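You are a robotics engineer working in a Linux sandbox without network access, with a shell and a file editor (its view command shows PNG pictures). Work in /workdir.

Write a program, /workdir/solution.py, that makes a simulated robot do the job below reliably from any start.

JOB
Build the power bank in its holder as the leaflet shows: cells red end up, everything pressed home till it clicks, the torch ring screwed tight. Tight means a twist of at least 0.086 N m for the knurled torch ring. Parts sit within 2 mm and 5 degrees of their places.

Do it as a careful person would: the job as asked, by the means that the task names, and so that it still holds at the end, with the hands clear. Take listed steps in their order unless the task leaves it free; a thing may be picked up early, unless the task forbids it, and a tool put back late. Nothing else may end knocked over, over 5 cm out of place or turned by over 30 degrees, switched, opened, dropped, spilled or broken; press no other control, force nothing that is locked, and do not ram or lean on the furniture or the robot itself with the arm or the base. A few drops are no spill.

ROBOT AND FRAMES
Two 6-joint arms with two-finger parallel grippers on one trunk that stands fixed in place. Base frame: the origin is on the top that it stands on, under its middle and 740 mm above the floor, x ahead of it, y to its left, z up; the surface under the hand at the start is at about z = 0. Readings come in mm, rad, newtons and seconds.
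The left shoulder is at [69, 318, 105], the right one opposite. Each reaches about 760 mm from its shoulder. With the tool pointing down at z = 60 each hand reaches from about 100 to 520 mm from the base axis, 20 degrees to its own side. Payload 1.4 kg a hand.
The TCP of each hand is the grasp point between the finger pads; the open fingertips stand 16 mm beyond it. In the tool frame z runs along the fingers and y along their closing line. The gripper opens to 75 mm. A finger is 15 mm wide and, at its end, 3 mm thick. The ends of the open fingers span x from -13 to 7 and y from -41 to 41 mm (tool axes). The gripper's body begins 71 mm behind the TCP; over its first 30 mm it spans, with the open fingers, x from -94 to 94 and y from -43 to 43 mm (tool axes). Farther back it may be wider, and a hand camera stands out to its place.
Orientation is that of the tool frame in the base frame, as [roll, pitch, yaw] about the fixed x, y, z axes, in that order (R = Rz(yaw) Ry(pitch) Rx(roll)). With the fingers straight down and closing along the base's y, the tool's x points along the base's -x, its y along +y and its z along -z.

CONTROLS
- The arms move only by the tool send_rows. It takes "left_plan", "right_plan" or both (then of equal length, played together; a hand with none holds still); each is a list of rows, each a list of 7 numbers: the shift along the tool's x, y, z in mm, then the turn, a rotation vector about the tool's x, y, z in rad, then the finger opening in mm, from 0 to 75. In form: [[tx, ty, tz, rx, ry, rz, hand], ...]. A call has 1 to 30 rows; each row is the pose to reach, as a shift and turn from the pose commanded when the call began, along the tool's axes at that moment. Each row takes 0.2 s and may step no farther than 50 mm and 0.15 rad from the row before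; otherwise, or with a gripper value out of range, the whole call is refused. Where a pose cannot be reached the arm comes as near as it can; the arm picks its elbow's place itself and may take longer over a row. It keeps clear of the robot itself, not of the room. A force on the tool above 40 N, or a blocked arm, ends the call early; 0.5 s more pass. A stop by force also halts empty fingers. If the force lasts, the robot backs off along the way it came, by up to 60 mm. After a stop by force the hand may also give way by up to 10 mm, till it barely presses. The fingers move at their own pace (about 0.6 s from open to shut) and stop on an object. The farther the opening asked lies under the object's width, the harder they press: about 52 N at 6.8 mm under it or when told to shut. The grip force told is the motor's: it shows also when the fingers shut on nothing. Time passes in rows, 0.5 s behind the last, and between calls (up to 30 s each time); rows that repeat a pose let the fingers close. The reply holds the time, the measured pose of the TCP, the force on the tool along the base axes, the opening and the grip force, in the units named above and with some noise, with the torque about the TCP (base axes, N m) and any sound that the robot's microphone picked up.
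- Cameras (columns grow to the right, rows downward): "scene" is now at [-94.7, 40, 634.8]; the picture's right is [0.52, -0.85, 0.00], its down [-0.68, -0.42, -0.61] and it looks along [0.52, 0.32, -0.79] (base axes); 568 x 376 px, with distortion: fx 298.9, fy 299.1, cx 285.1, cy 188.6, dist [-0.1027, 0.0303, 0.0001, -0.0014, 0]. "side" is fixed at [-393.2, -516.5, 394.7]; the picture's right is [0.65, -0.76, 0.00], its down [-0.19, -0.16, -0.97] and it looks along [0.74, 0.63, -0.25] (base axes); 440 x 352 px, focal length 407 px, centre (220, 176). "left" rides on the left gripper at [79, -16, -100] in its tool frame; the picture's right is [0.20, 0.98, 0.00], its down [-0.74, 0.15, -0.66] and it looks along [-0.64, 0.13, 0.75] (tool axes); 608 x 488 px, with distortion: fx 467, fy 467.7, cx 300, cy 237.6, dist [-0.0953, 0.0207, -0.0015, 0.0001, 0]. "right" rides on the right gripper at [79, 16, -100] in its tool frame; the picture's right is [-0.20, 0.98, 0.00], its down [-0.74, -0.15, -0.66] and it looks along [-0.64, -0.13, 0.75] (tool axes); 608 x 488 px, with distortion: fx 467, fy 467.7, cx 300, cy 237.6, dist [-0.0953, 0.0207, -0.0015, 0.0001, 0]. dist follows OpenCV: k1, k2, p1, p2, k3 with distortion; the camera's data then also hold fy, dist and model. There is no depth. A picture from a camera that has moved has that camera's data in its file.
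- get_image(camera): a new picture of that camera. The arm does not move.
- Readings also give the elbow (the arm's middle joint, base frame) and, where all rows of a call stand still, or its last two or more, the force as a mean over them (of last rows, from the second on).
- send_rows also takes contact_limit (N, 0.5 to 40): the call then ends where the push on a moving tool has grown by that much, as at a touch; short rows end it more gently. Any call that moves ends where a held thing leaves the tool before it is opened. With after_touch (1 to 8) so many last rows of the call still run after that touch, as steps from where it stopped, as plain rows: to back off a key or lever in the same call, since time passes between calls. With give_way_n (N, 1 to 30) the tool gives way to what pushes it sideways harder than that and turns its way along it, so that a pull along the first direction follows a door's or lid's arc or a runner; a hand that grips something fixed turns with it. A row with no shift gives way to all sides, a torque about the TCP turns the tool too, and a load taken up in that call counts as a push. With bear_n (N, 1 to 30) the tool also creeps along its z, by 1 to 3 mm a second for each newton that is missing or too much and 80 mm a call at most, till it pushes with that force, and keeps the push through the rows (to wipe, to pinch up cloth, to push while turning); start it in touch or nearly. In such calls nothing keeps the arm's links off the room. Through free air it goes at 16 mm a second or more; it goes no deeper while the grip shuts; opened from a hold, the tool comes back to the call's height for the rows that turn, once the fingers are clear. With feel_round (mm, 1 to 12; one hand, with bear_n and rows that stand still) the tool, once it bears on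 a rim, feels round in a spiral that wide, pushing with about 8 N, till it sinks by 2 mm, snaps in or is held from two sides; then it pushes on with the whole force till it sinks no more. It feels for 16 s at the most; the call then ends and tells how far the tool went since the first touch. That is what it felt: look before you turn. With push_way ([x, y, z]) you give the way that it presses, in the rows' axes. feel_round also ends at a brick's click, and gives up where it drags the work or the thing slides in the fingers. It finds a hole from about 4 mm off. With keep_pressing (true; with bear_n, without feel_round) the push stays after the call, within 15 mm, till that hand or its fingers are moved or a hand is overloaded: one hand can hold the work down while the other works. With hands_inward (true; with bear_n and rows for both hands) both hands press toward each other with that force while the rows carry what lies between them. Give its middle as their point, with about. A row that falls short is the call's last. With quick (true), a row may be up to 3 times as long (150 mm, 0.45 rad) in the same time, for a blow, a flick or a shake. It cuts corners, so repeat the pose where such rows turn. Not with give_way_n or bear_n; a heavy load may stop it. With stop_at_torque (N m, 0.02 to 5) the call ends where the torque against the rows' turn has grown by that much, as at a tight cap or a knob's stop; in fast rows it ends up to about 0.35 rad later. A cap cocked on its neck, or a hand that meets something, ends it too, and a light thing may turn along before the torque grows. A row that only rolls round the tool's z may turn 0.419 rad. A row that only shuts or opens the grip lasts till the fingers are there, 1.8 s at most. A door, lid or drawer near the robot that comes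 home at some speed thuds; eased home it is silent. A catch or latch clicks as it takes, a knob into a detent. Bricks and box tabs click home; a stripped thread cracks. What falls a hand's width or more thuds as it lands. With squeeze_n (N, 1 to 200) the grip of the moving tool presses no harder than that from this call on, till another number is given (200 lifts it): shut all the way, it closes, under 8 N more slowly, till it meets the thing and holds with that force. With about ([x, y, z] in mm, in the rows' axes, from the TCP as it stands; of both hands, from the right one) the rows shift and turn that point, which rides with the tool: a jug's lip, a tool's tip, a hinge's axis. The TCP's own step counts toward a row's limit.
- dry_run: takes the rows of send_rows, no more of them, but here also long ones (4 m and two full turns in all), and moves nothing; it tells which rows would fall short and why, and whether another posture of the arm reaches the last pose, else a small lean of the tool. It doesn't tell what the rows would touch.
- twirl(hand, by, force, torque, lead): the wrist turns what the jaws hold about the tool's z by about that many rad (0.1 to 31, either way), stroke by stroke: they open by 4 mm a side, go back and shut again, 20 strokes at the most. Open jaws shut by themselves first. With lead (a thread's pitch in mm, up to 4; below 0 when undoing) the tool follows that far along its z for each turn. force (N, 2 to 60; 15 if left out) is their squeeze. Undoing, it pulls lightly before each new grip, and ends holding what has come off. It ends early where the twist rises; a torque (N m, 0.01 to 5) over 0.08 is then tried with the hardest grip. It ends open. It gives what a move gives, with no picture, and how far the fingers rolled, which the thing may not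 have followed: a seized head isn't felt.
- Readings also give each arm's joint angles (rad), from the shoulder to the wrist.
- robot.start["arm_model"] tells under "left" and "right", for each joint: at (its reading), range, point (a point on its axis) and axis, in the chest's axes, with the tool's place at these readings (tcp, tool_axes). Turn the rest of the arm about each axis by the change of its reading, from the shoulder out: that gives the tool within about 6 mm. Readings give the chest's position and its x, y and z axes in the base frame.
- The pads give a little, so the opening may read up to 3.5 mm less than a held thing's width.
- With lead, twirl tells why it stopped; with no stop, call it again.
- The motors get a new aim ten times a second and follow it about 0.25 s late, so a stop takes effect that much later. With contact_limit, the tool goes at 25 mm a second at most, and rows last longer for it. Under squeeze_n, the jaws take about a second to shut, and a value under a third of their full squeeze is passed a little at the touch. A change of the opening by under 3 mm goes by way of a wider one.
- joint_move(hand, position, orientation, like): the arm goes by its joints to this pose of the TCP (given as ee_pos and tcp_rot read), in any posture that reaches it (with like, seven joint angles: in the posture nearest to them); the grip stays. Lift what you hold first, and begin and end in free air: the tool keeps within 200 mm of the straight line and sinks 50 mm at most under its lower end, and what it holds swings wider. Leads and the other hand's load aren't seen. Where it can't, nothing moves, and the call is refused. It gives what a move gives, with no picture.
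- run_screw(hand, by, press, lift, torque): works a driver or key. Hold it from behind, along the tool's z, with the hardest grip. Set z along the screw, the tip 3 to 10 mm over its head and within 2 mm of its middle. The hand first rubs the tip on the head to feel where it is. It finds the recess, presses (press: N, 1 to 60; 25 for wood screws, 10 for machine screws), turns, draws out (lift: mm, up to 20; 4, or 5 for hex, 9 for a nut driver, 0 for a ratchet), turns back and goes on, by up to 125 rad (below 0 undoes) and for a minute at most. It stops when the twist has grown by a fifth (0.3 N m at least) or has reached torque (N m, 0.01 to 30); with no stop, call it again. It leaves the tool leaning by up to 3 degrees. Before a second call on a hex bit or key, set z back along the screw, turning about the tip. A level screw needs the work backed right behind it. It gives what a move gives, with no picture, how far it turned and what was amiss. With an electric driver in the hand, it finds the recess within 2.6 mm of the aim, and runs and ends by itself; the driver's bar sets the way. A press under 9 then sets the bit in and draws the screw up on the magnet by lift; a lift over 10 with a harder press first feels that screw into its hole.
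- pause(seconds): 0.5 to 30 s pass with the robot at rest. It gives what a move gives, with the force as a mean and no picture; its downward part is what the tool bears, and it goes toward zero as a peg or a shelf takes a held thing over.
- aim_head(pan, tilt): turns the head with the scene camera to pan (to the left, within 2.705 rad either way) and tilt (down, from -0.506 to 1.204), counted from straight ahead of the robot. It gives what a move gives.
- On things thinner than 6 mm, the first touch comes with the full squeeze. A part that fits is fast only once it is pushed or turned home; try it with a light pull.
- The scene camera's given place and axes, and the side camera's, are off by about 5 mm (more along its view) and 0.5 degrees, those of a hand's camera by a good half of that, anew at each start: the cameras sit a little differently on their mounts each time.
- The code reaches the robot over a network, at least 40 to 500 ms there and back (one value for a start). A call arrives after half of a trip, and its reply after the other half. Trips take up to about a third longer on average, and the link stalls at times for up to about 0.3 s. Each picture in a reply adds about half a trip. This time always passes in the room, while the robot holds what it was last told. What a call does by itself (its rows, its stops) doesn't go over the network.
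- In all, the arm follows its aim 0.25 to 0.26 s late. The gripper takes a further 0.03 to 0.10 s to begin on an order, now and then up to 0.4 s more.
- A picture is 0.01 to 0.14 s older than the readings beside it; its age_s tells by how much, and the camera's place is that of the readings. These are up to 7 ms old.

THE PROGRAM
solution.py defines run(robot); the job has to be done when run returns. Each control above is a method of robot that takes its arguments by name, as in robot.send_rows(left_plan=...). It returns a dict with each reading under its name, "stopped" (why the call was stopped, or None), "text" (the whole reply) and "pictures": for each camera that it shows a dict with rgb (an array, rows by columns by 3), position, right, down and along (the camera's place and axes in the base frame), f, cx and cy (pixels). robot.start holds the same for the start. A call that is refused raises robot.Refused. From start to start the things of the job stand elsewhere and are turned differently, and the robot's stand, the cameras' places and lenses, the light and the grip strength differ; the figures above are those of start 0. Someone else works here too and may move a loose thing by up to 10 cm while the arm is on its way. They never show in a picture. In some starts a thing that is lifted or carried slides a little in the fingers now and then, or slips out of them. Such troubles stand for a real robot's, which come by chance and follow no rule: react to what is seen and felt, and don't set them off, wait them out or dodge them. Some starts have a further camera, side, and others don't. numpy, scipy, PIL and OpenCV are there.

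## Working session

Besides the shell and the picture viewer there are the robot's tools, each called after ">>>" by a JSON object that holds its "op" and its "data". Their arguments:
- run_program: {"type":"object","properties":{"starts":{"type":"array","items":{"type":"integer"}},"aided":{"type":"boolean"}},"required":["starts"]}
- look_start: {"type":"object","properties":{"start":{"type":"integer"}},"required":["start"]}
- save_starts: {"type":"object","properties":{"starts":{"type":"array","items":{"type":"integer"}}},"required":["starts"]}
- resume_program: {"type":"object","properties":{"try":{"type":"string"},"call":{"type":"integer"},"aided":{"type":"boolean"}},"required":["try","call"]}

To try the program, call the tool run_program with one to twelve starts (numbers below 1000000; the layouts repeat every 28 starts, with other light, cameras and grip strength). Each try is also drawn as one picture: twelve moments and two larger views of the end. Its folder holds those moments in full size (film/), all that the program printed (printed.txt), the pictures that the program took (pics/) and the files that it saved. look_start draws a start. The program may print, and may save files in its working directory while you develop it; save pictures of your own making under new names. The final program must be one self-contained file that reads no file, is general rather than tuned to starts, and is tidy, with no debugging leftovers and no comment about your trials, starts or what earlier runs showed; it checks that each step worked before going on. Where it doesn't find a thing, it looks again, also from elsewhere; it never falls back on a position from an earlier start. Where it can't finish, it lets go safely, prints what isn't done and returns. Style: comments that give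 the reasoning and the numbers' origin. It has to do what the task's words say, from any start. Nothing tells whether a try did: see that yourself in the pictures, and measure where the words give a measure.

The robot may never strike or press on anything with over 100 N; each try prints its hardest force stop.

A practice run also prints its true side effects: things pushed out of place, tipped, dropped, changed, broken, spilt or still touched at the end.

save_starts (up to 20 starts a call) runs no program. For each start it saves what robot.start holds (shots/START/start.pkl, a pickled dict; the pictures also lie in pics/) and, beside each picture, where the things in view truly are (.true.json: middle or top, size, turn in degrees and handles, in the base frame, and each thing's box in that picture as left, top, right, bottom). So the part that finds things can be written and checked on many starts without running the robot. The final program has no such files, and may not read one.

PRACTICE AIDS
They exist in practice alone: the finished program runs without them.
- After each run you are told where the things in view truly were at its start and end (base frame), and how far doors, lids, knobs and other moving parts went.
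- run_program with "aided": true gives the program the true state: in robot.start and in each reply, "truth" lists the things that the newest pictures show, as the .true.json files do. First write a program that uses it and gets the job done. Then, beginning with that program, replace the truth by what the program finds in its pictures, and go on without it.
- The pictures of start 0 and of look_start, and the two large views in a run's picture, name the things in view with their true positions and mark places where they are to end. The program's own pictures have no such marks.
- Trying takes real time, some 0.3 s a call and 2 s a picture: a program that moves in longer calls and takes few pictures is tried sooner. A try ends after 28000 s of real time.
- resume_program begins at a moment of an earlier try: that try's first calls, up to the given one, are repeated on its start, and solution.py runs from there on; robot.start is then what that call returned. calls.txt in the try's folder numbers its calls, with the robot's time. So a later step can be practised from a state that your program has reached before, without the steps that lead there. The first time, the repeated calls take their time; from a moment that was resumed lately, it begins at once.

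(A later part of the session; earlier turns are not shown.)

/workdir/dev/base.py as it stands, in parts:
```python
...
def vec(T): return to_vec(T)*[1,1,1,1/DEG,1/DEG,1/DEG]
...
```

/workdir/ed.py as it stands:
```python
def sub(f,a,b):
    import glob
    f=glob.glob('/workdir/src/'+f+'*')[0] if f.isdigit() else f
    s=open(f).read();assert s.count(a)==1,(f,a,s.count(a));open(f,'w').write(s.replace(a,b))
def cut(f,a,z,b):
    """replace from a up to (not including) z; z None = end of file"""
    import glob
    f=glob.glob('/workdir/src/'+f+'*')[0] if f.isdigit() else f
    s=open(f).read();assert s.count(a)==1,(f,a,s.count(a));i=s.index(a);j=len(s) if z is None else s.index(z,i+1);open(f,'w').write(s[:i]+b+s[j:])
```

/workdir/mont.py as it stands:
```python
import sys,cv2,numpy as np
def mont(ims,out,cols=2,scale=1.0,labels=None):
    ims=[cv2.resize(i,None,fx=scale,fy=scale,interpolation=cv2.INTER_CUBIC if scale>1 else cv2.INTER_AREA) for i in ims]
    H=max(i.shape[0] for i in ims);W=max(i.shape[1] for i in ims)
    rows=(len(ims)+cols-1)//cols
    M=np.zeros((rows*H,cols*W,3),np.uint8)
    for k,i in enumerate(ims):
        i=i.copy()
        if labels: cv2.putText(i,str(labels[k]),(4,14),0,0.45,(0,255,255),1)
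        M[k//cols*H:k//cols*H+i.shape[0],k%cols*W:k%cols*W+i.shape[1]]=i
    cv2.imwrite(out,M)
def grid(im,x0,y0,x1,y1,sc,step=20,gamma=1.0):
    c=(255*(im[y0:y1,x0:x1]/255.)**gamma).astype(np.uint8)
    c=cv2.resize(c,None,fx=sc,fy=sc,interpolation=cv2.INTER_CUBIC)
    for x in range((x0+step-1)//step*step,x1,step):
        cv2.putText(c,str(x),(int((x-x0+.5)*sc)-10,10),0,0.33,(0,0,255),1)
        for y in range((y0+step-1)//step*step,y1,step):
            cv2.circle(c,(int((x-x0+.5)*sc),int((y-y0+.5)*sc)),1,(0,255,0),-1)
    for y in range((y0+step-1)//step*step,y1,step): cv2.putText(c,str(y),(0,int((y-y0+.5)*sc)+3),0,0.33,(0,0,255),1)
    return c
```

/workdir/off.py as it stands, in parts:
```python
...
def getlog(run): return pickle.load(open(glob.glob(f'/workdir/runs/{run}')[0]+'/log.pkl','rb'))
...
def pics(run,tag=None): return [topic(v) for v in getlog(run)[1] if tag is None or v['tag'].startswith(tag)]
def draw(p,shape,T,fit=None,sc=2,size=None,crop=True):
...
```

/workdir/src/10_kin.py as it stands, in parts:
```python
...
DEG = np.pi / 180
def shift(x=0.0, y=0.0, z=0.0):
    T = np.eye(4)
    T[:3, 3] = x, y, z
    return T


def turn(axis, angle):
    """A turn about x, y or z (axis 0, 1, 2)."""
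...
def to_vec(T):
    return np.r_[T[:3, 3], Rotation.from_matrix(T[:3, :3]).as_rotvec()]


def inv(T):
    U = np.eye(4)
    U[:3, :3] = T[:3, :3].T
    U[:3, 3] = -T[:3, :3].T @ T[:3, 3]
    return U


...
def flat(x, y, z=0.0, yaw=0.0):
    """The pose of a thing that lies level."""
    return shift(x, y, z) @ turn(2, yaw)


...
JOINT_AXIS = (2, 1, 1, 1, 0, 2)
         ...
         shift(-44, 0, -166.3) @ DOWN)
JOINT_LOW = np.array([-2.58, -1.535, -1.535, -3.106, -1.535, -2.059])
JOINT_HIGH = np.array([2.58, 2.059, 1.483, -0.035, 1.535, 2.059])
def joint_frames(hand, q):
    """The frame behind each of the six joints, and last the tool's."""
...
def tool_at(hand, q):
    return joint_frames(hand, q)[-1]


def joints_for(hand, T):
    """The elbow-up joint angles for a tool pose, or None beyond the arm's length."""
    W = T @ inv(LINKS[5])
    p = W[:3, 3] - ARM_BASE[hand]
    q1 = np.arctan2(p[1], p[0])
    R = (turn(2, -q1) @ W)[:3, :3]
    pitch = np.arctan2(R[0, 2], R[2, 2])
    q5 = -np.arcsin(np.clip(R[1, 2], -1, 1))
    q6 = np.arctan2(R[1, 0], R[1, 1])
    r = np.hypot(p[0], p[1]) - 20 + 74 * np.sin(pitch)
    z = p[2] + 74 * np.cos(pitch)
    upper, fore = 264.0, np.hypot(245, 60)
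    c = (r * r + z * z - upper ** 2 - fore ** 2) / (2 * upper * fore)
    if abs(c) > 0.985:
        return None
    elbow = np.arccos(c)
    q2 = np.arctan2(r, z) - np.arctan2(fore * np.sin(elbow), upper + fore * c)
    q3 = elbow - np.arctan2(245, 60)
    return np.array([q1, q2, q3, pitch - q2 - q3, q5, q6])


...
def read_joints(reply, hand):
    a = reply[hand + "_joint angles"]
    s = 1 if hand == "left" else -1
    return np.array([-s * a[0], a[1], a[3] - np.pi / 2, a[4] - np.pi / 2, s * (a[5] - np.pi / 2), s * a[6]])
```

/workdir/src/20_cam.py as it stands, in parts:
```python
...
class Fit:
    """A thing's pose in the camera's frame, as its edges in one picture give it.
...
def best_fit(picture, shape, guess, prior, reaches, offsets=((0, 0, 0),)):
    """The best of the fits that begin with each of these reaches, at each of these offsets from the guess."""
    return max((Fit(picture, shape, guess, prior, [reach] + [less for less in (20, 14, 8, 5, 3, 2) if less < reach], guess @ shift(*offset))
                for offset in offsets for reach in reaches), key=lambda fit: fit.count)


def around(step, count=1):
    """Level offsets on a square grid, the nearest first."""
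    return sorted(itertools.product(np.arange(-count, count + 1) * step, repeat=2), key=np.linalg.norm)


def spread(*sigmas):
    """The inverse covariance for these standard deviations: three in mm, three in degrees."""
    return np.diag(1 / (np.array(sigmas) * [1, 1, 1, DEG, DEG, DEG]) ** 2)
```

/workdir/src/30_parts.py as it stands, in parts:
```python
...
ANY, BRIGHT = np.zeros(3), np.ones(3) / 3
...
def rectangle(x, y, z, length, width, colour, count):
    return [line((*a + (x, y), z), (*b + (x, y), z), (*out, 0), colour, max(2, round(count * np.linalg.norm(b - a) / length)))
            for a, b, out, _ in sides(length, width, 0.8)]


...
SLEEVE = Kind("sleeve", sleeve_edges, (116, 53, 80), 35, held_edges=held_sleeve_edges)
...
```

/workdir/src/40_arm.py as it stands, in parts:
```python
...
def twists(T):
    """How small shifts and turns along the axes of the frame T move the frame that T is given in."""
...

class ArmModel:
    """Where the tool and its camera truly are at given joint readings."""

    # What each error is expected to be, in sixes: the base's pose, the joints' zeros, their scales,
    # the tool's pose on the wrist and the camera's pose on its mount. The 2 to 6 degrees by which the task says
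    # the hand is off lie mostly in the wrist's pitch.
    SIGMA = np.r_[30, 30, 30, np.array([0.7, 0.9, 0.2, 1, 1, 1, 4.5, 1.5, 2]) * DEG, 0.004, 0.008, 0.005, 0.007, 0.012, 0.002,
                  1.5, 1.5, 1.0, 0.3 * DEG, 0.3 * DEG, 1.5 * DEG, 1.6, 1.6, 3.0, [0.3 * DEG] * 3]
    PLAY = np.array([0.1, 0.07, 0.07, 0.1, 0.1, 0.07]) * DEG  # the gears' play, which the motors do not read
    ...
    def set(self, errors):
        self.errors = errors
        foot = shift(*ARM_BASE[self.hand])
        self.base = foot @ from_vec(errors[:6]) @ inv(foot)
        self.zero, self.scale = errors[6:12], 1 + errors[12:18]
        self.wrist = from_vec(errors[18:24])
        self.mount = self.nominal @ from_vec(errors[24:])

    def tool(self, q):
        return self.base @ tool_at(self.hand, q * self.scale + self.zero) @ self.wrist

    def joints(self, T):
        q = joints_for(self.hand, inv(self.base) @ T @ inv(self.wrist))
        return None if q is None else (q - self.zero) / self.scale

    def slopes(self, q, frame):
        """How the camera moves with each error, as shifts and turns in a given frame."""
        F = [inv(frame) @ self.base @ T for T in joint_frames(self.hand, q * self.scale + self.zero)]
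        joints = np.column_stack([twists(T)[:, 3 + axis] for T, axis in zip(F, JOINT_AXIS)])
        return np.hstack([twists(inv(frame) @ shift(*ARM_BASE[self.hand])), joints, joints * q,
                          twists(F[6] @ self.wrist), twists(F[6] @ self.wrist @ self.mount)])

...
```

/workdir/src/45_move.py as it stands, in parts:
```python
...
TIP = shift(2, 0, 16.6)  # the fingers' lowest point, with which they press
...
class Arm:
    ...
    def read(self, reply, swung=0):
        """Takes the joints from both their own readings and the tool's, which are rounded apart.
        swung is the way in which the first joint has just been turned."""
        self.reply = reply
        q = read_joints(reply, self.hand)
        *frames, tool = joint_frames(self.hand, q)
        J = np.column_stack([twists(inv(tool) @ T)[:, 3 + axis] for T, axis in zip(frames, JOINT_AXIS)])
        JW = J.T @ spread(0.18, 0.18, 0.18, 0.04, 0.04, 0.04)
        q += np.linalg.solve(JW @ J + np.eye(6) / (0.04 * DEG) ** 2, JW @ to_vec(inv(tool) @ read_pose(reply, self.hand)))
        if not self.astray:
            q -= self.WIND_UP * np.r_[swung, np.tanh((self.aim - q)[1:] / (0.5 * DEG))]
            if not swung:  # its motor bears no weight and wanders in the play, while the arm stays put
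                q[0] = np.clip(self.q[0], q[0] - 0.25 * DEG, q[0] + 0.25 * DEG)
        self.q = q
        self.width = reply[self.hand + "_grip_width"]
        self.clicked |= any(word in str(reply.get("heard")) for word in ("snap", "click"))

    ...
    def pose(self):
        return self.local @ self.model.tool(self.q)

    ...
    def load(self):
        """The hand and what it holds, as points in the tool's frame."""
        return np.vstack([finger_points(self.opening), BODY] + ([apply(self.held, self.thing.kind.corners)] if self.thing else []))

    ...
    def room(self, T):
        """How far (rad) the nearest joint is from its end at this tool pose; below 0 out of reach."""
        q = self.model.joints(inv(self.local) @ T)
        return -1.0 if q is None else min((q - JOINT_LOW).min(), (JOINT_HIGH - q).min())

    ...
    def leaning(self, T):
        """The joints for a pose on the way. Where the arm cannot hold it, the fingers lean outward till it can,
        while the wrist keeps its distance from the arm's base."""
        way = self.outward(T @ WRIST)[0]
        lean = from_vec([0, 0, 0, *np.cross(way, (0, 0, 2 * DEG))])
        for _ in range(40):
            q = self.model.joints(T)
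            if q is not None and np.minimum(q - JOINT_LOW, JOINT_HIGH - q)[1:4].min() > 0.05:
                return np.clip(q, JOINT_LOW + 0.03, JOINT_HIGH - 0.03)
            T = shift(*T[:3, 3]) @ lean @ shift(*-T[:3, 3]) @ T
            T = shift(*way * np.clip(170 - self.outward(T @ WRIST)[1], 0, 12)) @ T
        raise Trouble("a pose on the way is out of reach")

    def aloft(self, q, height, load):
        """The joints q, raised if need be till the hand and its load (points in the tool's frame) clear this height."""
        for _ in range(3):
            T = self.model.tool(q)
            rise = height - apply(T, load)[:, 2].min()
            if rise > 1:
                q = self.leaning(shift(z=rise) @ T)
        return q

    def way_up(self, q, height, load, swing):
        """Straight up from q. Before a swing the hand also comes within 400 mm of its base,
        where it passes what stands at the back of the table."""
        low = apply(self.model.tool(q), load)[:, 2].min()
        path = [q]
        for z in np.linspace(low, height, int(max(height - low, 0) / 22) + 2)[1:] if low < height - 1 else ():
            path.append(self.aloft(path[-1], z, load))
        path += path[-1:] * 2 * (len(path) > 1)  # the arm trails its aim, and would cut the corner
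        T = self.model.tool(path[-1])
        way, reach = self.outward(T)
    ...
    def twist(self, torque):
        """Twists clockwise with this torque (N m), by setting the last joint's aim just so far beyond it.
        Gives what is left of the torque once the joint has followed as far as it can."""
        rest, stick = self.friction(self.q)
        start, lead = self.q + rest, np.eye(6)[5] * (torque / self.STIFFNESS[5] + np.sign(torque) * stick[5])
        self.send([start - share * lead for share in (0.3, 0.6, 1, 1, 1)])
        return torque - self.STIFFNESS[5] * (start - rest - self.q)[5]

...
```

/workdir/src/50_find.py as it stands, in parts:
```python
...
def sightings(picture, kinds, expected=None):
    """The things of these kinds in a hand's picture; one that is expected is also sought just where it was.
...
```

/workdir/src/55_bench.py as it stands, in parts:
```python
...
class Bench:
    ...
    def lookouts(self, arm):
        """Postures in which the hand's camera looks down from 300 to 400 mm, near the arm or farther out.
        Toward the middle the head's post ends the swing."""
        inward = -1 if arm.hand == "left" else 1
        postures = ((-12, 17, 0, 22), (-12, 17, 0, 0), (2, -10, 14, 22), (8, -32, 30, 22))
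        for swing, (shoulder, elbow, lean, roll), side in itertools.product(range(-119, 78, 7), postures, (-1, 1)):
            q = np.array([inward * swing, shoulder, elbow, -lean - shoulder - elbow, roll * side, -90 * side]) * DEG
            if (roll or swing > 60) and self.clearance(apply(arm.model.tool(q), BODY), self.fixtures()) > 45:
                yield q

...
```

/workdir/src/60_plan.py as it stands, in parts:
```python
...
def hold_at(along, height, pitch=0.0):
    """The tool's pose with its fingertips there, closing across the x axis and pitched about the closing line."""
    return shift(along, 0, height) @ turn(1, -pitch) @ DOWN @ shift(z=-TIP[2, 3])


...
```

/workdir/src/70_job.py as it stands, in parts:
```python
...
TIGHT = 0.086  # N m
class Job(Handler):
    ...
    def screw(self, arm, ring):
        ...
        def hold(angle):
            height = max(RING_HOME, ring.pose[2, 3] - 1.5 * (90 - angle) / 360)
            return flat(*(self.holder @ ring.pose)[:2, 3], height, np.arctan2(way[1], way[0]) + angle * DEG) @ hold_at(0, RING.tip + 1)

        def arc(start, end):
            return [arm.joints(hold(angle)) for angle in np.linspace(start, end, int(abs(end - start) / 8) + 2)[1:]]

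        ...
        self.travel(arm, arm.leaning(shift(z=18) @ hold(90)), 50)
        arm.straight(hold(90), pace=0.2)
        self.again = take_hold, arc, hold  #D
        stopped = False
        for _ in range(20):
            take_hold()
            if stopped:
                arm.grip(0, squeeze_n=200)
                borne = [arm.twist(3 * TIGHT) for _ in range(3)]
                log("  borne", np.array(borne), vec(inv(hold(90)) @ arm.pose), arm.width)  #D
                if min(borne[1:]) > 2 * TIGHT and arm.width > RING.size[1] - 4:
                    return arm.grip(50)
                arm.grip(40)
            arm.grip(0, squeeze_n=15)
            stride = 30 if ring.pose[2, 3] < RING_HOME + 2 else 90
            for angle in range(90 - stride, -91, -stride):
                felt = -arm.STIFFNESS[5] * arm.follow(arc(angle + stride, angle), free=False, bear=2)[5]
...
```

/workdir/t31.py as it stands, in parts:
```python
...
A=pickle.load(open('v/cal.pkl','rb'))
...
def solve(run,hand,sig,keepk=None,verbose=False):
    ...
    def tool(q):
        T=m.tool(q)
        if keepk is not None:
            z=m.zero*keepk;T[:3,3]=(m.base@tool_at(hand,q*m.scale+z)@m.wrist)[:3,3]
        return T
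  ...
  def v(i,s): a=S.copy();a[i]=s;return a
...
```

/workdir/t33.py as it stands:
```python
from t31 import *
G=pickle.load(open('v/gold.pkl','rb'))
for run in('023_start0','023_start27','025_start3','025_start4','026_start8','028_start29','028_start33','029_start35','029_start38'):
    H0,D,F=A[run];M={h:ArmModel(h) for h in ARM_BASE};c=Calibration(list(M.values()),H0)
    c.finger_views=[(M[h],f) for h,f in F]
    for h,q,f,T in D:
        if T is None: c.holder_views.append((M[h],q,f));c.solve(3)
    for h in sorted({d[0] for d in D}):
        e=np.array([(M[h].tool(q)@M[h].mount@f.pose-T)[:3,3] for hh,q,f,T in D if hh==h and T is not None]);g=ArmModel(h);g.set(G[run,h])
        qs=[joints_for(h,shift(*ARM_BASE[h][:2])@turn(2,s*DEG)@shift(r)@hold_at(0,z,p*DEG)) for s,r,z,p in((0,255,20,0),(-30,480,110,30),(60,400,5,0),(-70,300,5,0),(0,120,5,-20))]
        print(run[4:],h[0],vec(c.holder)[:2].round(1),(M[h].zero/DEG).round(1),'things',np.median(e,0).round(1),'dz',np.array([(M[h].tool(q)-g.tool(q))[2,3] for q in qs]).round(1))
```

```bash
cd /workdir && python3 - <<'E'
from t31 import *
G=pickle.load(open('v/gold.pkl','rb'));g=ArmModel('left');g.set(G['029_start35','left'])
P=pics('029_start35','sleeve')
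for p in P[:1]+P[3:6]:
    f=best_fit(p,sleeve_edges,p.v['fit'],spread(20,20,20,2,2,3),(4,8,20),around(6));print(p.v['q']/DEG,round(f.share,2),f.count,vec(p.pose@f.pose),vec(g.tool(p.v['q'])@g.mount@f.pose),(g.tool(p.v['q'])@TIP)[:3,3])
for p in pics('029_start35','survey')[:30]:
    for s in sightings(p,[SLEEVE]): print(p.v['q']/DEG,round(s.merit,2),vec(s.pose),vec(g.tool(p.v['q'])@g.mount@inv(p.pose)@s.pose))
E
```

```text
[-28.46  47.64 -51.87 -17.53   1.   -58.76] 0.94 46 [480.7   72.5   17.66  -1.49  -0.64  94.59] [509.62  82.01  18.51  -0.86  -1.07  94.85] [545.23 104.48 102.16]
[-27.95  46.6  -52.17 -17.66   1.43 -59.22] 0.84 46 [485.1   68.88  23.64  -2.21  -1.04  94.57] [513.7   78.62  24.27  -1.57  -1.47  94.84] [548.9  109.19 112.52]
[-28.25  44.78 -50.71 -17.05   1.07 -58.83] 1.0 48 [480.08  74.77  16.45  -2.2    0.25  94.42] [508.6   84.68  17.15  -1.59  -0.19  94.69] [540.4  109.2  119.36]
[-28.42  45.72 -50.3  -16.77   1.01 -58.17] 1.0 51 [478.84  72.49  15.39  -1.38  -0.21  94.59] [507.64  82.1   16.2   -0.77  -0.64  94.84] [537.42 108.73 109.49]
[ 20.93   8.6  -32.68  -9.04  21.61 -89.59] 0.64 [453.   574.84   2.23  -0.31  -0.1   94.46] [465.85 576.57  -3.55   0.14   0.66  95.05]
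[-27.67   8.31 -31.7   -6.69  21.84 -90.31] 0.99 [477.42  78.28   3.05   0.84  -0.87  94.67] [500.82  90.57   0.37   1.36  -1.19  95.07]
[-49.08   7.5  -31.67  -5.48  22.36 -89.52] 0.82 [474.87  76.6    2.59  -0.97   0.79  94.47] [503.06  91.16   2.22  -0.7    0.06  94.8 ]
[-21.17   8.31 -32.48  -8.74 -22.29  89.34] 0.9 [473.28  79.73  -0.8    0.77   0.89  94.31] [500.49  92.81  -2.94   0.76   0.12  94.86]
[ 34.99   7.92 -32.02  -5.91 -22.58  90.15] 0.6 [466.86 355.14   0.02   0.86  -0.02 126.21] [484.11 358.31  -6.26   1.36   0.07 126.89]
[ -7.09   8.02 -31.49  -7.84  21.93 -89.88] 0.9 [480.98  82.15   2.01   1.16  -1.2   94.88] [500.86  90.78  -2.12   1.77  -1.06  95.35]
[-35.07   7.19 -31.61  -6.23  22.51 -90.18] 1.0 [477.49  77.99   0.73   0.82  -0.27  94.74] [502.27  91.44  -1.41   1.28  -0.74  95.12]
[-35.13   8.08 -32.6   -6.27  21.73 -90.01] 1.0 [476.69  75.85   1.73   0.31   0.13  94.54] [501.57  89.36  -0.37   0.76  -0.35  94.93]
[-35.38  -8.61   2.89 -41.62  24.02 -91.11] 0.93 [480.85  75.38   1.2    0.35  -0.39  97.71] [509.32  86.61   1.55   0.62  -0.96  98.29]
[-35.48  -9.07   3.01 -42.01  23.91 -90.84] 0.96 [480.42  75.85   0.27   0.52  -0.28  97.77] [508.88  87.19   0.61   0.78  -0.85  98.36]
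[-35.43  -9.12   3.48 -41.85  23.57 -90.93] 0.94 [480.04  74.95   0.69   0.66  -0.41  97.7 ] [508.6   86.17   1.08   0.92  -0.99  98.28]
[-35.25  -9.23   3.21 -42.16  23.74 -90.86] 0.95 [480.92  76.03   0.49   0.48  -0.43  97.79] [509.37  87.36   0.82   0.74  -1.    98.38]
[-35.16  -9.09   3.6  -42.05  23.6  -90.84] 0.95 [480.79  76.13   0.37   0.63  -0.3   97.83] [509.31  87.32   0.75   0.89  -0.87  98.42]
[-35.41  -9.02   3.61 -41.86  23.8  -91.02] 0.94 [479.96  74.9    0.74   0.58  -0.37  97.67] [508.53  86.06   1.13   0.83  -0.95  98.25]
```

```bash
cd /workdir && python3 - <<'E'
from t31 import *
P=pics('029_start35','sleeve');print([p.v['n'] for p in P]);p=P[5]
f=best_fit(p,sleeve_edges,p.v['fit'],spread(20,20,20,2,2,3),(4,8,20),around(6))
box=lambda eye:np.vstack(rectangle(0,0,80,115.7,52.7,ANY,30)+rectangle(0,0,0,115.7,52.7,ANY,30))
ims=[draw(p,box,f.pose,None,size=608,crop=False)];print(p.focal,p.dist)
p=[p for p in pics('029_start35','survey') if p.v['n']<P[5].v['n']][-1];s=max(sightings(p,[SLEEVE]),key=lambda s:s.merit)
ims.append(draw(p,box,inv(p.pose)@s.pose,None,size=500))
mont(ims,'v/a.png',2,1)
E
```

```text
[90, 95, 100, 115, 125, 132, 136, 141, 150, 158, 167, 175, 184, 192]
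[467.  467.7] [-0.1   0.02 -0.    0.    0.  ]
```

View /workdir/v/a.png

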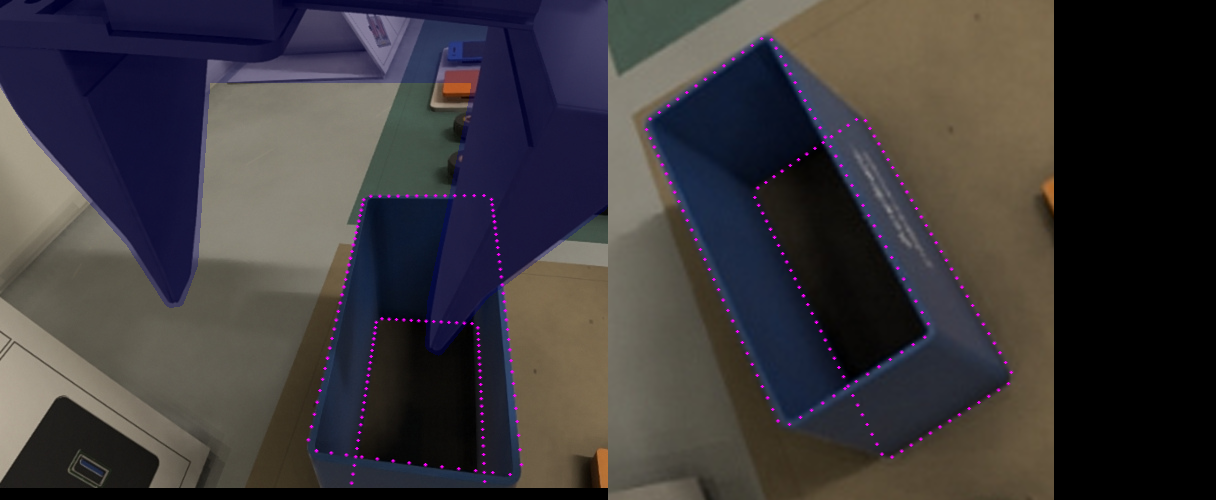

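```bash
cd /workdir && python3 - <<'E'
from t31 import *
S=ArmModel.SIGMA.copy()
def v(i,s): a=S.copy();a[i]=s;return a
def go():
  for name,sig in(('plain',S),('j23',v(slice(7,9),6*DEG)),('scale',v(slice(13,16),.1)),('pitch',v(4,6*DEG))):
    a,b,x=solve('029_start35','left',sig);print(name,round(a),round(b),x[:3].round(1),(x[3:12]/DEG).round(1),(100*x[13:17]).round(1))
go()
P=pics('029_start35','sleeve')
for p in P[:1]+P[4:6]:
    f=best_fit(p,sleeve_edges,p.v['fit'],spread(20,20,20,2,2,3),(4,8,20),around(6));f=Fit(p,held_sleeve_edges,f.pose,spread(20,20,20,2,2,3),(5,3,2));print(f.share,f.count,vec(p.pose@f.pose))
    A['029_start35'][1].append(('left',p.v['q'],f,flat(501.5,90.5,0,95*DEG)))
go()
print([(d[1]/DEG).round().tolist() for d in A['029_start35'][1] if d[3] is None])
L=getlog('029_start35')[0]
for l in L[84:91]+L[128:137]:
    if 'left_ee_pos' in l[3]: print(l[0],l[1],read_joints(l[3],'left')/DEG,l[3]['left_ft_force'],l[3].get('follow',[np.zeros(6)])[0]/DEG)
E
```

```text
plain 13 96 [ 33.7  -1.7 -11. ] [-0.1 -0.3  0.   0.7 -0.1 -0.4  8.8 -0.8  0.7] [-0.5 -0.1 -0.3 -1.2]
j23 13 96 [ 33.7  -1.8 -11.2] [-0.1 -0.3  0.   0.7 -0.1 -0.5  8.8 -0.8  0.7] [-0.5 -0.1 -0.3 -1.2]
scale 13 96 [ 33.6  -1.8 -10.7] [-0.1 -0.3  0.   0.7 -0.1 -0.3  8.7 -0.8  0.7] [-0.9 -0.3 -0.6 -1.2]
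pitch 13 96 [ 33.7  -1.7 -11. ] [-0.1 -0.3  0.   0.7 -0.1 -0.4  8.8 -0.8  0.7] [-0.5 -0.1 -0.3 -1.2]
0.6276595744680851 59 [481.51  72.53  17.55  -1.84  -1.24  94.62]
0.6804123711340206 66 [480.91  74.85  16.4   -2.78  -0.21  94.42]
0.7525773195876289 73 [479.54  72.61  15.51  -2.47  -0.11  94.42]
plain 17 230 [ 34.5  -1.4 -10.2] [ 0.2 -0.3  0.   0.9 -0.1 -0.   8.6 -1.   0.6] [ 1.  -0.4 -0.6 -1.6]
j23 18 230 [ 34.6  -1.4 -10.1] [ 0.2 -0.3  0.   0.9 -0.2 -0.   8.6 -1.   0.6] [ 1.  -0.4 -0.6 -1.6]
scale 16 223 [35.5 -1.  -9.4] [ 0.4 -0.2  0.   1.  -0.5  0.4  8.2 -1.2  0.7] [ 1.6 -1.1 -2.  -1.8]
pitch 17 230 [ 34.6  -1.4 -10.2] [ 0.2 -0.3  0.   0.9 -0.1 -0.   8.6 -1.   0.6] [ 1.  -0.4 -0.6 -1.6]
[[-7.0, -12.0, 17.0, -5.0, 22.0, -90.0], [6.0, -8.0, 18.0, -16.0, 1.0, -88.0], [-11.0, -25.0, 33.0, -27.0, 15.0, -34.0], [21.0, -0.0, 15.0, -18.0, -14.0, -16.0], [-9.0, -11.0, 18.0, -17.0, 12.0, 15.0], [8.0, 15.0, 1.0, -11.0, 1.0, 47.0], [-4.0, -15.0, 27.0, -28.0, 13.0, 110.0], [9.0, -2.0, 18.0, -24.0, 1.0, 76.0]]
88 send_rows [ 15.53  17.82 -14.89 -11.79  -5.89 -13.18] [-8.3, -3.1, -5.8] [0. 0. 0. 0. 0. 0.]
89 send_rows [-28.3   47.61 -51.9  -17.41   0.99 -58.79] [-3.4, 1.6, -7.0] [-28.45  47.08 -53.18  -5.07   1.15 -58.75]
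131 send_rows [-28.3   45.72 -50.29 -16.6    0.99 -58.21] [-2.4, 1.6, -5.9] [-28.64  45.69 -51.12  -7.77   1.16 -58.28]
135 send_rows [-29.68  50.02 -59.58 -24.51  -7.32 -56.72] [-24.5, 14.2, -17.9] [-29.56  51.51 -60.94  -6.38  -7.3  -56.98]
137 send_rows [-29.39  48.99 -56.2  -43.19  -6.69 -57.01] [-0.8, 0.0, -0.2] [-29.55  49.99 -59.59 -24.67  -7.25 -56.69]
```

```bash
cd /workdir && python3 - <<'E'
from off import *
L=getlog('029_start35')[0]
for l in L[82:89]+L[134:137]:
    print(l[0],l[1],{k:v for k,v in l[3].items() if not k.startswith(('right','chest','head','truth','follow','left_ee','left_tcp','left_grip','left_fing','left_elb','stops so'))})
for r in sorted(glob.glob('runs/02[89]*')):
    L=getlog(r[5:])[0];print(r,[(l[0],(l[3]['follow'][0][1:4]/DEG).round().tolist(),((l[3]['follow'][1]-l[3]['follow'][0])/DEG).round().astype(int).tolist()) for l in L if 'follow' in l[3] and l[3]['follow'][5] and abs(l[3]['follow'][1]-l[3]['follow'][0]).max()>1.5*DEG][:8])
E
```

```text
83 dry_run {'stopped': None, 'every row is in reach': ''}
84 send_rows {'stopped': None, 'clock': 130.0, 'left_ft_force': [-0.1, 0.5, -0.1], 'left_wrist_torque': [-0.01, 0.03, 0.04], 'left_joint angles': [-2.08, -0.204, 0.0, 1.868, 1.482, 1.185, 1.58], "left joints allow a turn about the tool's z of": [4.014, -0.349]}
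85 get_image {'stopped': None, 'taken': ''}
86 dry_run {'stopped': None, 'every row is in reach': ''}
87 dry_run {'stopped': None, 'every row is in reach': ''}
88 send_rows {'stopped': None, 'clock': 139.1, 'left_ft_force': [-8.3, -3.1, -5.8], 'left_wrist_torque': [-0.05, -0.11, 0.05], 'left_joint angles': [-0.271, 0.311, 0.0, 1.311, 1.365, 1.468, -0.23], "left joints allow a turn about the tool's z of": [1.745, -2.443]}
89 send_rows {'stopped': None, 'clock': 144.0, 'left_ft_force': [-3.4, 1.6, -7.0], 'left_wrist_torque': [-0.65, -1.16, -0.01], 'left_joint angles': [0.494, 0.831, 0.0, 0.665, 1.267, 1.588, -1.026], "left joints allow a turn about the tool's z of": [0.873, -0.175]}
135 send_rows {'stopped': None, 'clock': 231.8, 'left_ft_force': [-24.5, 14.2, -17.9], 'left_wrist_torque': [-1.03, -1.9, 0.02], 'left_joint angles': [0.518, 0.873, 0.0, 0.531, 1.143, 1.443, -0.99], "left joints allow a turn about the tool's z of": [1.047, 0.0]}
136 get_image {'stopped': None, 'taken': ''}
137 send_rows {'stopped': None, 'clock': 234.8, 'left_ft_force': [-0.8, 0.0, -0.2], 'left_mean force': [1.94, -1.2, 0.11], 'left_wrist_torque': [0.05, -0.04, 0.02], 'left_joint angles': [0.513, 0.855, 0.0, 0.59, 0.817, 1.454, -0.995], "left joints allow a turn about the tool's z of": [1.047, -0.175]}
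runs/028_start29 [(133, [53.0, -48.0, -19.0], [0, 0, -2, 1, 0, 0]), (448, [-50.0, 5.0, -60.0], [-3, 0, 0, 0, 4, -1]), (565, [-50.0, 5.0, -60.0], [-4, 0, 0, 0, 4, -1]), (585, [-50.0, 5.0, -60.0], [-3, 0, 0, 0, 3, 0]), (662, [-50.0, 5.0, -60.0], [-3, 0, 0, 0, 4, -1]), (797, [48.0, -54.0, -10.0], [0, 1, -2, 1, 0, 0]), (801, [-50.0, 5.0, -60.0], [-4, 0, 0, 0, 4, -1]), (912, [-50.0, 5.0, -60.0], [-2, 0, 0, 0, 3, 0])]
runs/028_start3 [(3, [-50.0, 5.0, -60.0], [4, 0, 0, 0, -3, 1]), (7, [-50.0, 5.0, -60.0], [3, 0, 0, 0, -3, 1]), (511, [48.0, -55.0, -6.0], [0, 1, -4, 2, 0, 0]), (602, [51.0, -38.0, -18.0], [0, -1, 2, 0, 0, 0])]
runs/028_start33 [(3, [-50.0, 5.0, -60.0], [3, 0, 0, 0, -3, 1]), (42, [8.0, -32.0, -6.0], [0, -1, 2, 0, 0, -1]), (441, [47.0, -52.0, -9.0], [0, 1, -2, 1, 0, 0]), (525, [45.0, -52.0, -6.0], [0, 1, -2, -4, 0, 0]), (529, [50.0, -56.0, -10.0], [0, 0, -2, -2, 0, 0]), (533, [54.0, -51.0, -15.0], [0, 1, -3, 2, 0, 0]), (537, [55.0, -59.0, -9.0], [0, 0, 0, -4, 0, 0]), (574, [38.0, -39.0, -6.0], [0, 0, -1, -2, 0, 0])]
runs/029_start29 [(7, [-50.0, 5.0, -60.0], [2, 0, 0, 0, -2, 1]), (426, [-50.0, 5.0, -60.0], [-4, 0, 0, 0, 3, -1])]
runs/029_start35 [(3, [-50.0, 5.0, -60.0], [1, 0, 0, 0, -2, 0]), (36, [2.0, -10.0, -6.0], [0, 1, 0, -3, 0, 0]), (39, [8.0, -32.0, -6.0], [0, 1, -1, -3, 0, 0]), (42, [8.0, -32.0, -6.0], [0, 0, 1, -2, 1, 0]), (51, [8.0, -32.0, -6.0], [0, 1, -1, -3, 0, 0]), (54, [2.0, -10.0, -6.0], [0, 0, 0, -3, -1, 0]), (57, [2.0, -10.0, -6.0], [0, 0, 1, -2, 0, 0]), (60, [8.0, -32.0, -6.0], [0, 0, 0, -3, 0, -1])]
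runs/029_start38 [(3, [-50.0, 5.0, -60.0], [-1, 0, 1, 0, 2, -1]), (83, [49.0, -57.0, -6.0], [0, 1, -2, 1, 0, 0])]
```

```bash
cd /workdir && cat > t34.py <<'E'
from t31 import *
plain=ArmModel.tool
def mk(n,lam):
  def tool(s,q):
    T=plain(s,q)
    for _ in range(n):
        *F,U=joint_frames(s.hand,q);J=np.column_stack([twists(inv(U)@f)[:,3+a] for f,a in zip(F,JOINT_AXIS)]);w=np.array([1e-3]*3+[1]*3)
        J=J*w[:,None];q=q+np.linalg.solve(J.T@J+lam**2*np.eye(6),J.T@(w*to_vec(inv(U)@T)))
    s.true=q
    return tool_at(s.hand,q)
  return tool
P=pics('029_start35','sleeve')
for p in P[:1]+P[4:6]:
    f=best_fit(p,sleeve_edges,p.v['fit'],spread(20,20,20,2,2,3),(4,8,20),around(6));f=Fit(p,held_sleeve_edges,f.pose,spread(20,20,20,2,2,3),(5,3,2))
    A['029_start35'][1].append(('left',p.v['q'],f,flat(501.5,90.5,0,95*DEG)))
if __name__=='__main__':
 for run in('029_start35','028_start3','028_start33'):
  for n,lam in((0,0),(1,0),(1,.01),(1,.03),(3,.03)):
    ArmModel.tool=mk(n,lam) if n else plain
    a,b,x=solve(run,'left',ArmModel.SIGMA);m=ArmModel('left');m.set(x);o=[]
    for q in([-28.3,47.6,-51.9,-17.4,1,-58.8],[-29.7,50,-59.6,-24.5,-7.3,-56.7],[21,8.6,-32.7,-9,21.6,-89.6]) if n and '35' in run else(): m.tool(np.array(q)*DEG);o.append((m.true[2:4]/DEG).round())
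    print(run,n,lam,round(a),round(b),x[:3].round(1),(x[3:12]/DEG).round(1),*o)
E
python3 t34.py
```

```text
029_start35 0 0 17 230 [ 34.5  -1.4 -10.2] [ 0.2 -0.3  0.   0.9 -0.1 -0.   8.6 -1.   0.6]
029_start35 1 0 19 113 [35.  -0.7 -9.2] [ 0.4 -0.9  0.   1.   0.5  0.3  8.2 -1.4  0.4] [-75.   0.] [-92.  -2.] [-38.  -1.]
029_start35 1 0.01 19 113 [35.1 -0.7 -9.2] [ 0.4 -0.9  0.   1.   0.5  0.3  8.2 -1.4  0.4] [-74.  -0.] [-88.  -4.] [-38.  -1.]
029_start35 1 0.03 19 120 [35.8 -0.8 -9.6] [ 0.4 -1.   0.   1.   0.6  0.1  8.4 -1.3  0.5] [-67.  -4.] [-74. -11.] [-37.  -1.]
029_start35 3 0.03 20 140 [35.  -1.9 -9.9] [ 0.2 -0.2  0.   1.  -0.2 -0.   8.6 -1.1  0.4] [-76.   1.] [-76. -10.] [-39.  -0.]
028_start3 0 0 10 105 [-21.9   3.1  -3. ] [-0.1  0.1 -0.  -0.6 -0.1 -1.4 -3.7  1.4  1.5]
028_start3 1 0 11 88 [-21.3   3.4  -2.4] [-0.1 -0.2 -0.  -0.6  0.1 -1.1 -4.   1.4  1.6]
028_start3 1 0.01 11 88 [-21.4   3.4  -2.5] [-0.1 -0.2 -0.  -0.6  0.1 -1.1 -4.   1.4  1.6]
028_start3 1 0.03 11 87 [-22.1   3.5  -2.6] [-0.  -0.2 -0.  -0.7  0.2 -1.1 -4.   1.4  1.6]
028_start3 3 0.03 10 105 [-21.9   3.1  -3. ] [-0.1  0.1 -0.  -0.6 -0.1 -1.4 -3.7  1.4  1.5]
028_start33 0 0 14 79 [19.5  0.3 -7.7] [ 0.2 -0.8  0.   0.2  0.3 -0.1  4.8 -0.6  0.5]
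028_start33 1 0 14 77 [19.8  0.4 -7.5] [ 0.2 -1.   0.   0.2  0.4  0.   4.7 -0.6  0.4]
028_start33 1 0.01 14 77 [19.9  0.4 -7.5] [ 0.2 -1.   0.   0.2  0.4 -0.   4.7 -0.6  0.4]
028_start33 1 0.03 15 79 [20.3  0.4 -7.6] [ 0.2 -1.1  0.   0.2  0.4 -0.   4.7 -0.6  0.4]
028_start33 3 0.03 14 79 [19.5  0.3 -7.7] [ 0.2 -0.8  0.   0.2  0.3 -0.1  4.8 -0.6  0.5]
```

```bash
cd /workdir
python3 - <<'E'
from ed import *
cut('40','    def tool(self, q):','    def slopes','''    def links(self, q):
        """The angles at which the links truly stand. The errors act through the joints: each is off by as much as
        gives the tool's error to first order, which is much when the arm is stretched."""
        tool, J = jacobian(self.hand, q)
        return q + np.linalg.solve(J, to_vec(inv(tool) @ self.base @ tool_at(self.hand, q * self.scale + self.zero) @ self.wrist))

    def tool(self, q):
        return tool_at(self.hand, self.links(q))

    def rough_joints(self, T):
        q = joints_for(self.hand, inv(self.base) @ T @ inv(self.wrist))
        return None if q is None else (q - self.zero) / self.scale

    def joints(self, T):
        """The readings at which the tool has the pose T, which must be in reach."""
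        q = self.rough_joints(T)
        for _ in range(2):
            q = q + np.linalg.solve(jacobian(self.hand, q)[1], to_vec(inv(self.tool(q)) @ T))
        return q

    def rooms(self, T):
        """How far (rad) each joint is from its end at this tool pose, as read and in truth; below 0 out of reach."""
        both = self.rough_joints(T), joints_for(self.hand, T)
        return -np.ones(6) if any(q is None for q in both) else np.minimum(both - JOINT_LOW, JOINT_HIGH - both).min(0)

''')
sub('40','''class ArmModel:''','''def jacobian(hand, q):
    """The tool's pose, and how it shifts and turns along its own axes with each joint."""
    *frames, tool = joint_frames(hand, q)
    frames = inv(tool) @ frames
    axes = frames[range(6), :3, JOINT_AXIS]
    return tool, np.vstack([np.cross(frames[:, :3, 3], axes).T, axes.T])


class ArmModel:''')
sub('45','''        *frames, tool = joint_frames(self.hand, q)
        J = np.column_stack([twists(inv(tool) @ T)[:, 3 + axis] for T, axis in zip(frames, JOINT_AXIS)])
''','''        tool, J = jacobian(self.hand, q)
''')
cut('45','        """How far (rad) the nearest joint is','    def joints','''        return self.model.rooms(inv(self.local) @ T).min()

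''')
cut('45','            q = self.model.joints(T)\n            if q is not None','            T = shift(*T[:3, 3]) @ lean','''            if self.model.rooms(T)[1:4].min() > 0.05:
                return np.clip(self.model.joints(T), JOINT_LOW + 0.03, JOINT_HIGH - 0.03)
''')
sub('55','''            if (roll or swing > 60) and''','''            q = arm.leaning(arm.model.tool(q))
            if (roll or swing > 60) and''')
sub('70','return [arm.joints(hold(angle)) for','return [arm.leaning(inv(arm.local) @ hold(angle)) for')
sub('70','arm.twist(3 * TIGHT)','arm.twist(4 * TIGHT)')
sub('10','JOINT_LOW = np.array([-2.58, -1.535, -1.535, -3.106, -1.535, -2.059])','JOINT_LOW = np.array([-2.58, -1.535, -1.12, -3.106, -1.535, -2.059])  # the elbow stops 0.2 rad short of stretched')
E
python3 t33.py | grep -v start38; python3 - <<'E'
from off import *
G=pickle.load(open('v/gold.pkl','rb'))
for k in('029_start35','025_start3'):
  m=ArmModel('left');m.set(G[k,'left'])
  for r,z,p in((255,20,0),(450,20,0),(480,110,15),(520,20,10),(560,110,30),(620,20,40),(650,20,40)):
    T=shift(60+r,300)@hold_at(0,z,p*DEG);ro=m.rooms(T).min()
    if ro>0: t=time.time();q=m.joints(T);print(r,z,p,round(ro,2),(q/DEG)[1:4],(m.links(q)/DEG)[1:4],vec(inv(T)@m.tool(q))[:3],round(1e3*(time.time()-t),1))
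E
```

```text
start0 l [315.8 328.6] [-0.2  0.4 -0.4  0.2  1.3 -1.9] things [ 1.3 -0.8  1.6] dz [-0.4  0.9  3.4  0.3 -0.4]
start27 l [ 315.9 -119. ] [-0.3  0.4 -0.   3.3  1.3 -0.6] things [-0.3  0.8 -0.8] dz [ 0.3 -0.   5.6 -0.5 -0.7]
start27 r [ 315.9 -119. ] [-0.7  0.1 -0.7 -1.6  0.7 -0.9] things [ 0.9 -2.5  0.5] dz [-0.1  1.9  0.6  3.1 -0.2]
start3 l [315.1 328.3] [-0.3  0.2 -1.  -4.4  1.4  1.6] things [ 1.5 -0.9  1.5] dz [-0.1 -0.5 -0.4 -2.  -0.1]
start4 l [315.3 329.9] [-0.1  0.6 -1.  -1.8 -0.4  1.4] things [-0.1 -1.1  1.9] dz [-0.2  1.4  3.   2.  -0.6]
start8 l [315.9 329.2] [ 0.1 -0.1 -0.8  0.4  0.8  3.9] things [ 1.3 -2.2  2.4] dz [-0.5  3.   1.7  2.6 -0.3]
start29 l [314.9 -69.9] [-0.7  0.4  0.1  2.8  1.3 -1.3] things [1.1 0.1 1.2] dz [-0.6 -0.1 -1.8 -0.8 -0.2]
start29 r [314.9 -69.9] [ 0.1  0.1 -0.4 -1.5  0.3 -0.1] things [-0.2  1.3  1.8] dz [-0.2  1.  -0.3  1.   0. ]
start33 l [314.8 430.7] [ 0.3  0.1  0.2  4.1 -0.8  0.4] things [1.8 1.8 3. ] dz [-0.6  0.9 -0.1  0.8 -0. ]
start35 l [317. 331.] [ 0.1  0.3  1.2  7.  -1.4  0.9] things [6.9 3.4 3.3] dz [-0.1 -3.9 -0.1 -3.   1.4]
255 20 0 0.56 [  1.82  31.62 -41.39] [  9.34  24.99 -34.33] [ 0. -0.  0.] 1.5
450 20 0 0.08 [ 47.79 -33.68 -21.76] [ 57.92 -51.41  -6.52] [ 0.07 -0.01 -0.11] 1.2
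480 110 15 0.08 [ 39.39 -40.92 -21.19] [ 49.92 -58.19  -6.73] [ 0.16 -0.02 -0.11] 1.2
620 20 40 0.44 [ 46.71 -24.35 -70.18] [ 55.14 -38.93 -56.2 ] [-0.1   0.01 -0.03] 1.2
255 20 0 0.47 [ 13.63  20.58 -28.97] [  9.34  24.99 -34.33] [ 0. -0.  0.] 1.2
620 20 40 0.1 [ -65.33  210.73 -180.5 ] [ -68.91  217.05 -188.99] [ 823.98    7.32 -399.59] 1.2
```

```bash
cd /workdir && python3 - <<'E'
from ed import *
cut('40','        q = self.rough_joints(T)\n','    def slopes','''        aim = T
        for _ in range(3):
            aim = T @ inv(self.tool(self.rough_joints(aim))) @ aim
        return self.rough_joints(aim)

    def rooms(self, T):
        """How far (rad) each joint is from its end at this tool pose, as read and in truth; below 0 out of reach.
        Once the elbow reads 1.4 times straighter than it is, stretching it gains nothing."""
        read, true = both = self.rough_joints(T), joints_for(self.hand, T)
        if read is None or true is None:
            return -np.ones(6)
        rooms = np.minimum(both - JOINT_LOW, JOINT_HIGH - both).min(0)
        rooms[2] = min(rooms[2], 3 * (read[2] - STRETCHED) - 2.2 * (true[2] - STRETCHED))
        return rooms

''')
sub('10','JOINT_LOW = np.array([-2.58, -1.535, -1.12, -3.106, -1.535, -2.059])  # the elbow stops 0.2 rad short of stretched','STRETCHED = -np.arctan2(245, 60)  # the elbow when it is straight\nJOINT_LOW = np.array([-2.58, -1.535, STRETCHED + 0.2, -3.106, -1.535, -2.059])')
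sub('10','q3 = elbow - np.arctan2(245, 60)','q3 = elbow + STRETCHED')
E
python3 - <<'E'
from off import *
G=pickle.load(open('v/gold.pkl','rb'));rs=np.random.RandomState(0)
for k,f in(('029_start35',1),('029_start35',-1.3),('029_start35',1.3),('025_start3',1),('025_start4',1),('025_start4',.3),('023_start0',1)):
  m=ArmModel('left');m.set(f*G[k,'left']);E=[];bad=0
  for i in range(4000):
    T=shift(60,300)@turn(2,rs.uniform(-2,2))@shift(rs.uniform(350,700))@hold_at(0,rs.uniform(0,200),rs.uniform(0,50)*DEG);ro=m.rooms(T).min()
    if ro>0.015:
        try: E.append(np.linalg.norm(vec(inv(T)@m.tool(m.joints(T)))[:3]))
        except TypeError: bad+=1
  print(k,f,len(E),bad,np.percentile(E,[90,99,100]))
E
grep -E "errors|^blue" runs/029_start38/log.txt | cut -c1-700; grep -vE "dry_run" runs/029_start38/log.txt | sed -n '/=== refl/,$p' | head -8 | cut -c1-150;  grep -E "dry_run" runs/029_start38/log.txt | sed -E 's/.*\(row [0-9]+: //; s/ and .*//' | sort | uniq -c | sort -k13n | head -12
```

```text
029_start35 1 1996 0 [0.   0.03 0.3 ]
029_start35 -1.3 1651 0 [0.   0.02 0.26]
029_start35 1.3 1981 3 [ 0.    0.05 11.49]
025_start3 1 1801 0 [0.   0.02 0.08]
025_start4 1 1877 0 [0.   0.   0.04]
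025_start4 0.3 2008 0 [0. 0. 0.]
023_start0 1 2038 0 [0.   0.   0.01]
errors left [-0.1  0.1 -0.2  0.2 -0.4  0.   0.4  0.  -0.  -0.4  0.6 -1.   0.7  0.6  0.6 -0.5 -0.1  0.1 -0.2  0.5 -0.  -0.2 -0.2  0.6 -0.7  0.6  1.2  0.7  0.2  1.2] [316.15 336.03   0.     0.     0.    90.85]
blue(328,602,17;89) oran(439,12,3;42) red (402,599,16;86) boar(187,572,1;80) slee(595,27,0;123) grey(214,285,-0;106) cove(206,432,-3;1) rack(326,86,1;94) rack(264,65,-0;92) cell(420,111,5;0) cell(325,89,5;-0) cell(263,66,5;-0) cell(328,46,5;-0) cell(180,99,2;0) cell(165,60,3;-0) cell(262,110,7;0) cell(331,6,4;0) cell(260,150,6;0) cell(311,223,3;-0) torc(528,196,-2;-0) refl(114,205,-1;-0)
=== reflector t 294.4 call 178
 inspect True [111.22 202.78  -2.7   -0.23  -0.88  -0.02] moved [-2.33 -2.06 -1.33] things 19
 make way reflector
 inspect True [110.55 203.93  -1.85  -0.01  -0.18  -0.01] moved [-0.67  1.15  0.85] things 19
TROUBLE the reflector cannot be gripped where it lies [('persist', 1963), ('put_in', 1861), ('fetch', 1696), ('make_way', 1667)]
 inspect True [110.47 204.19  -1.75   0.08  -0.27  -0.  ] moved [-0.08  0.25  0.1 ] things 19
 make way reflector
 inspect True [110.88 203.46  -2.38  -0.12  -0.65  -0.  ] moved [ 0.41 -0.73 -0.63] things 19
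      1 the arm would meet the robot's body; short by 34.0 mm
      1 the arm would meet the robot's body; short by 36.0 mm
      1 the arm would meet the robot's body; short by 41.0 mm
      3 the arm would meet the robot's body; short by 30.0 mm
      3 the arm would meet the robot's body; short by 32.0 mm
      3 the arm would meet the robot's body; short by 35.0 mm
      5 the arm would meet the robot's body; short by 31.0 mm
      5 the arm would meet the robot's body; short by 38.0 mm
      5 the arm would meet the robot's body; short by 39.0 mm
      5 the arm would meet the robot's body; short by 9.0 mm
      7 the arm would meet the robot's body; short by 27.0 mm
      7 the arm would meet the robot's body; short by 37.0 mm
```

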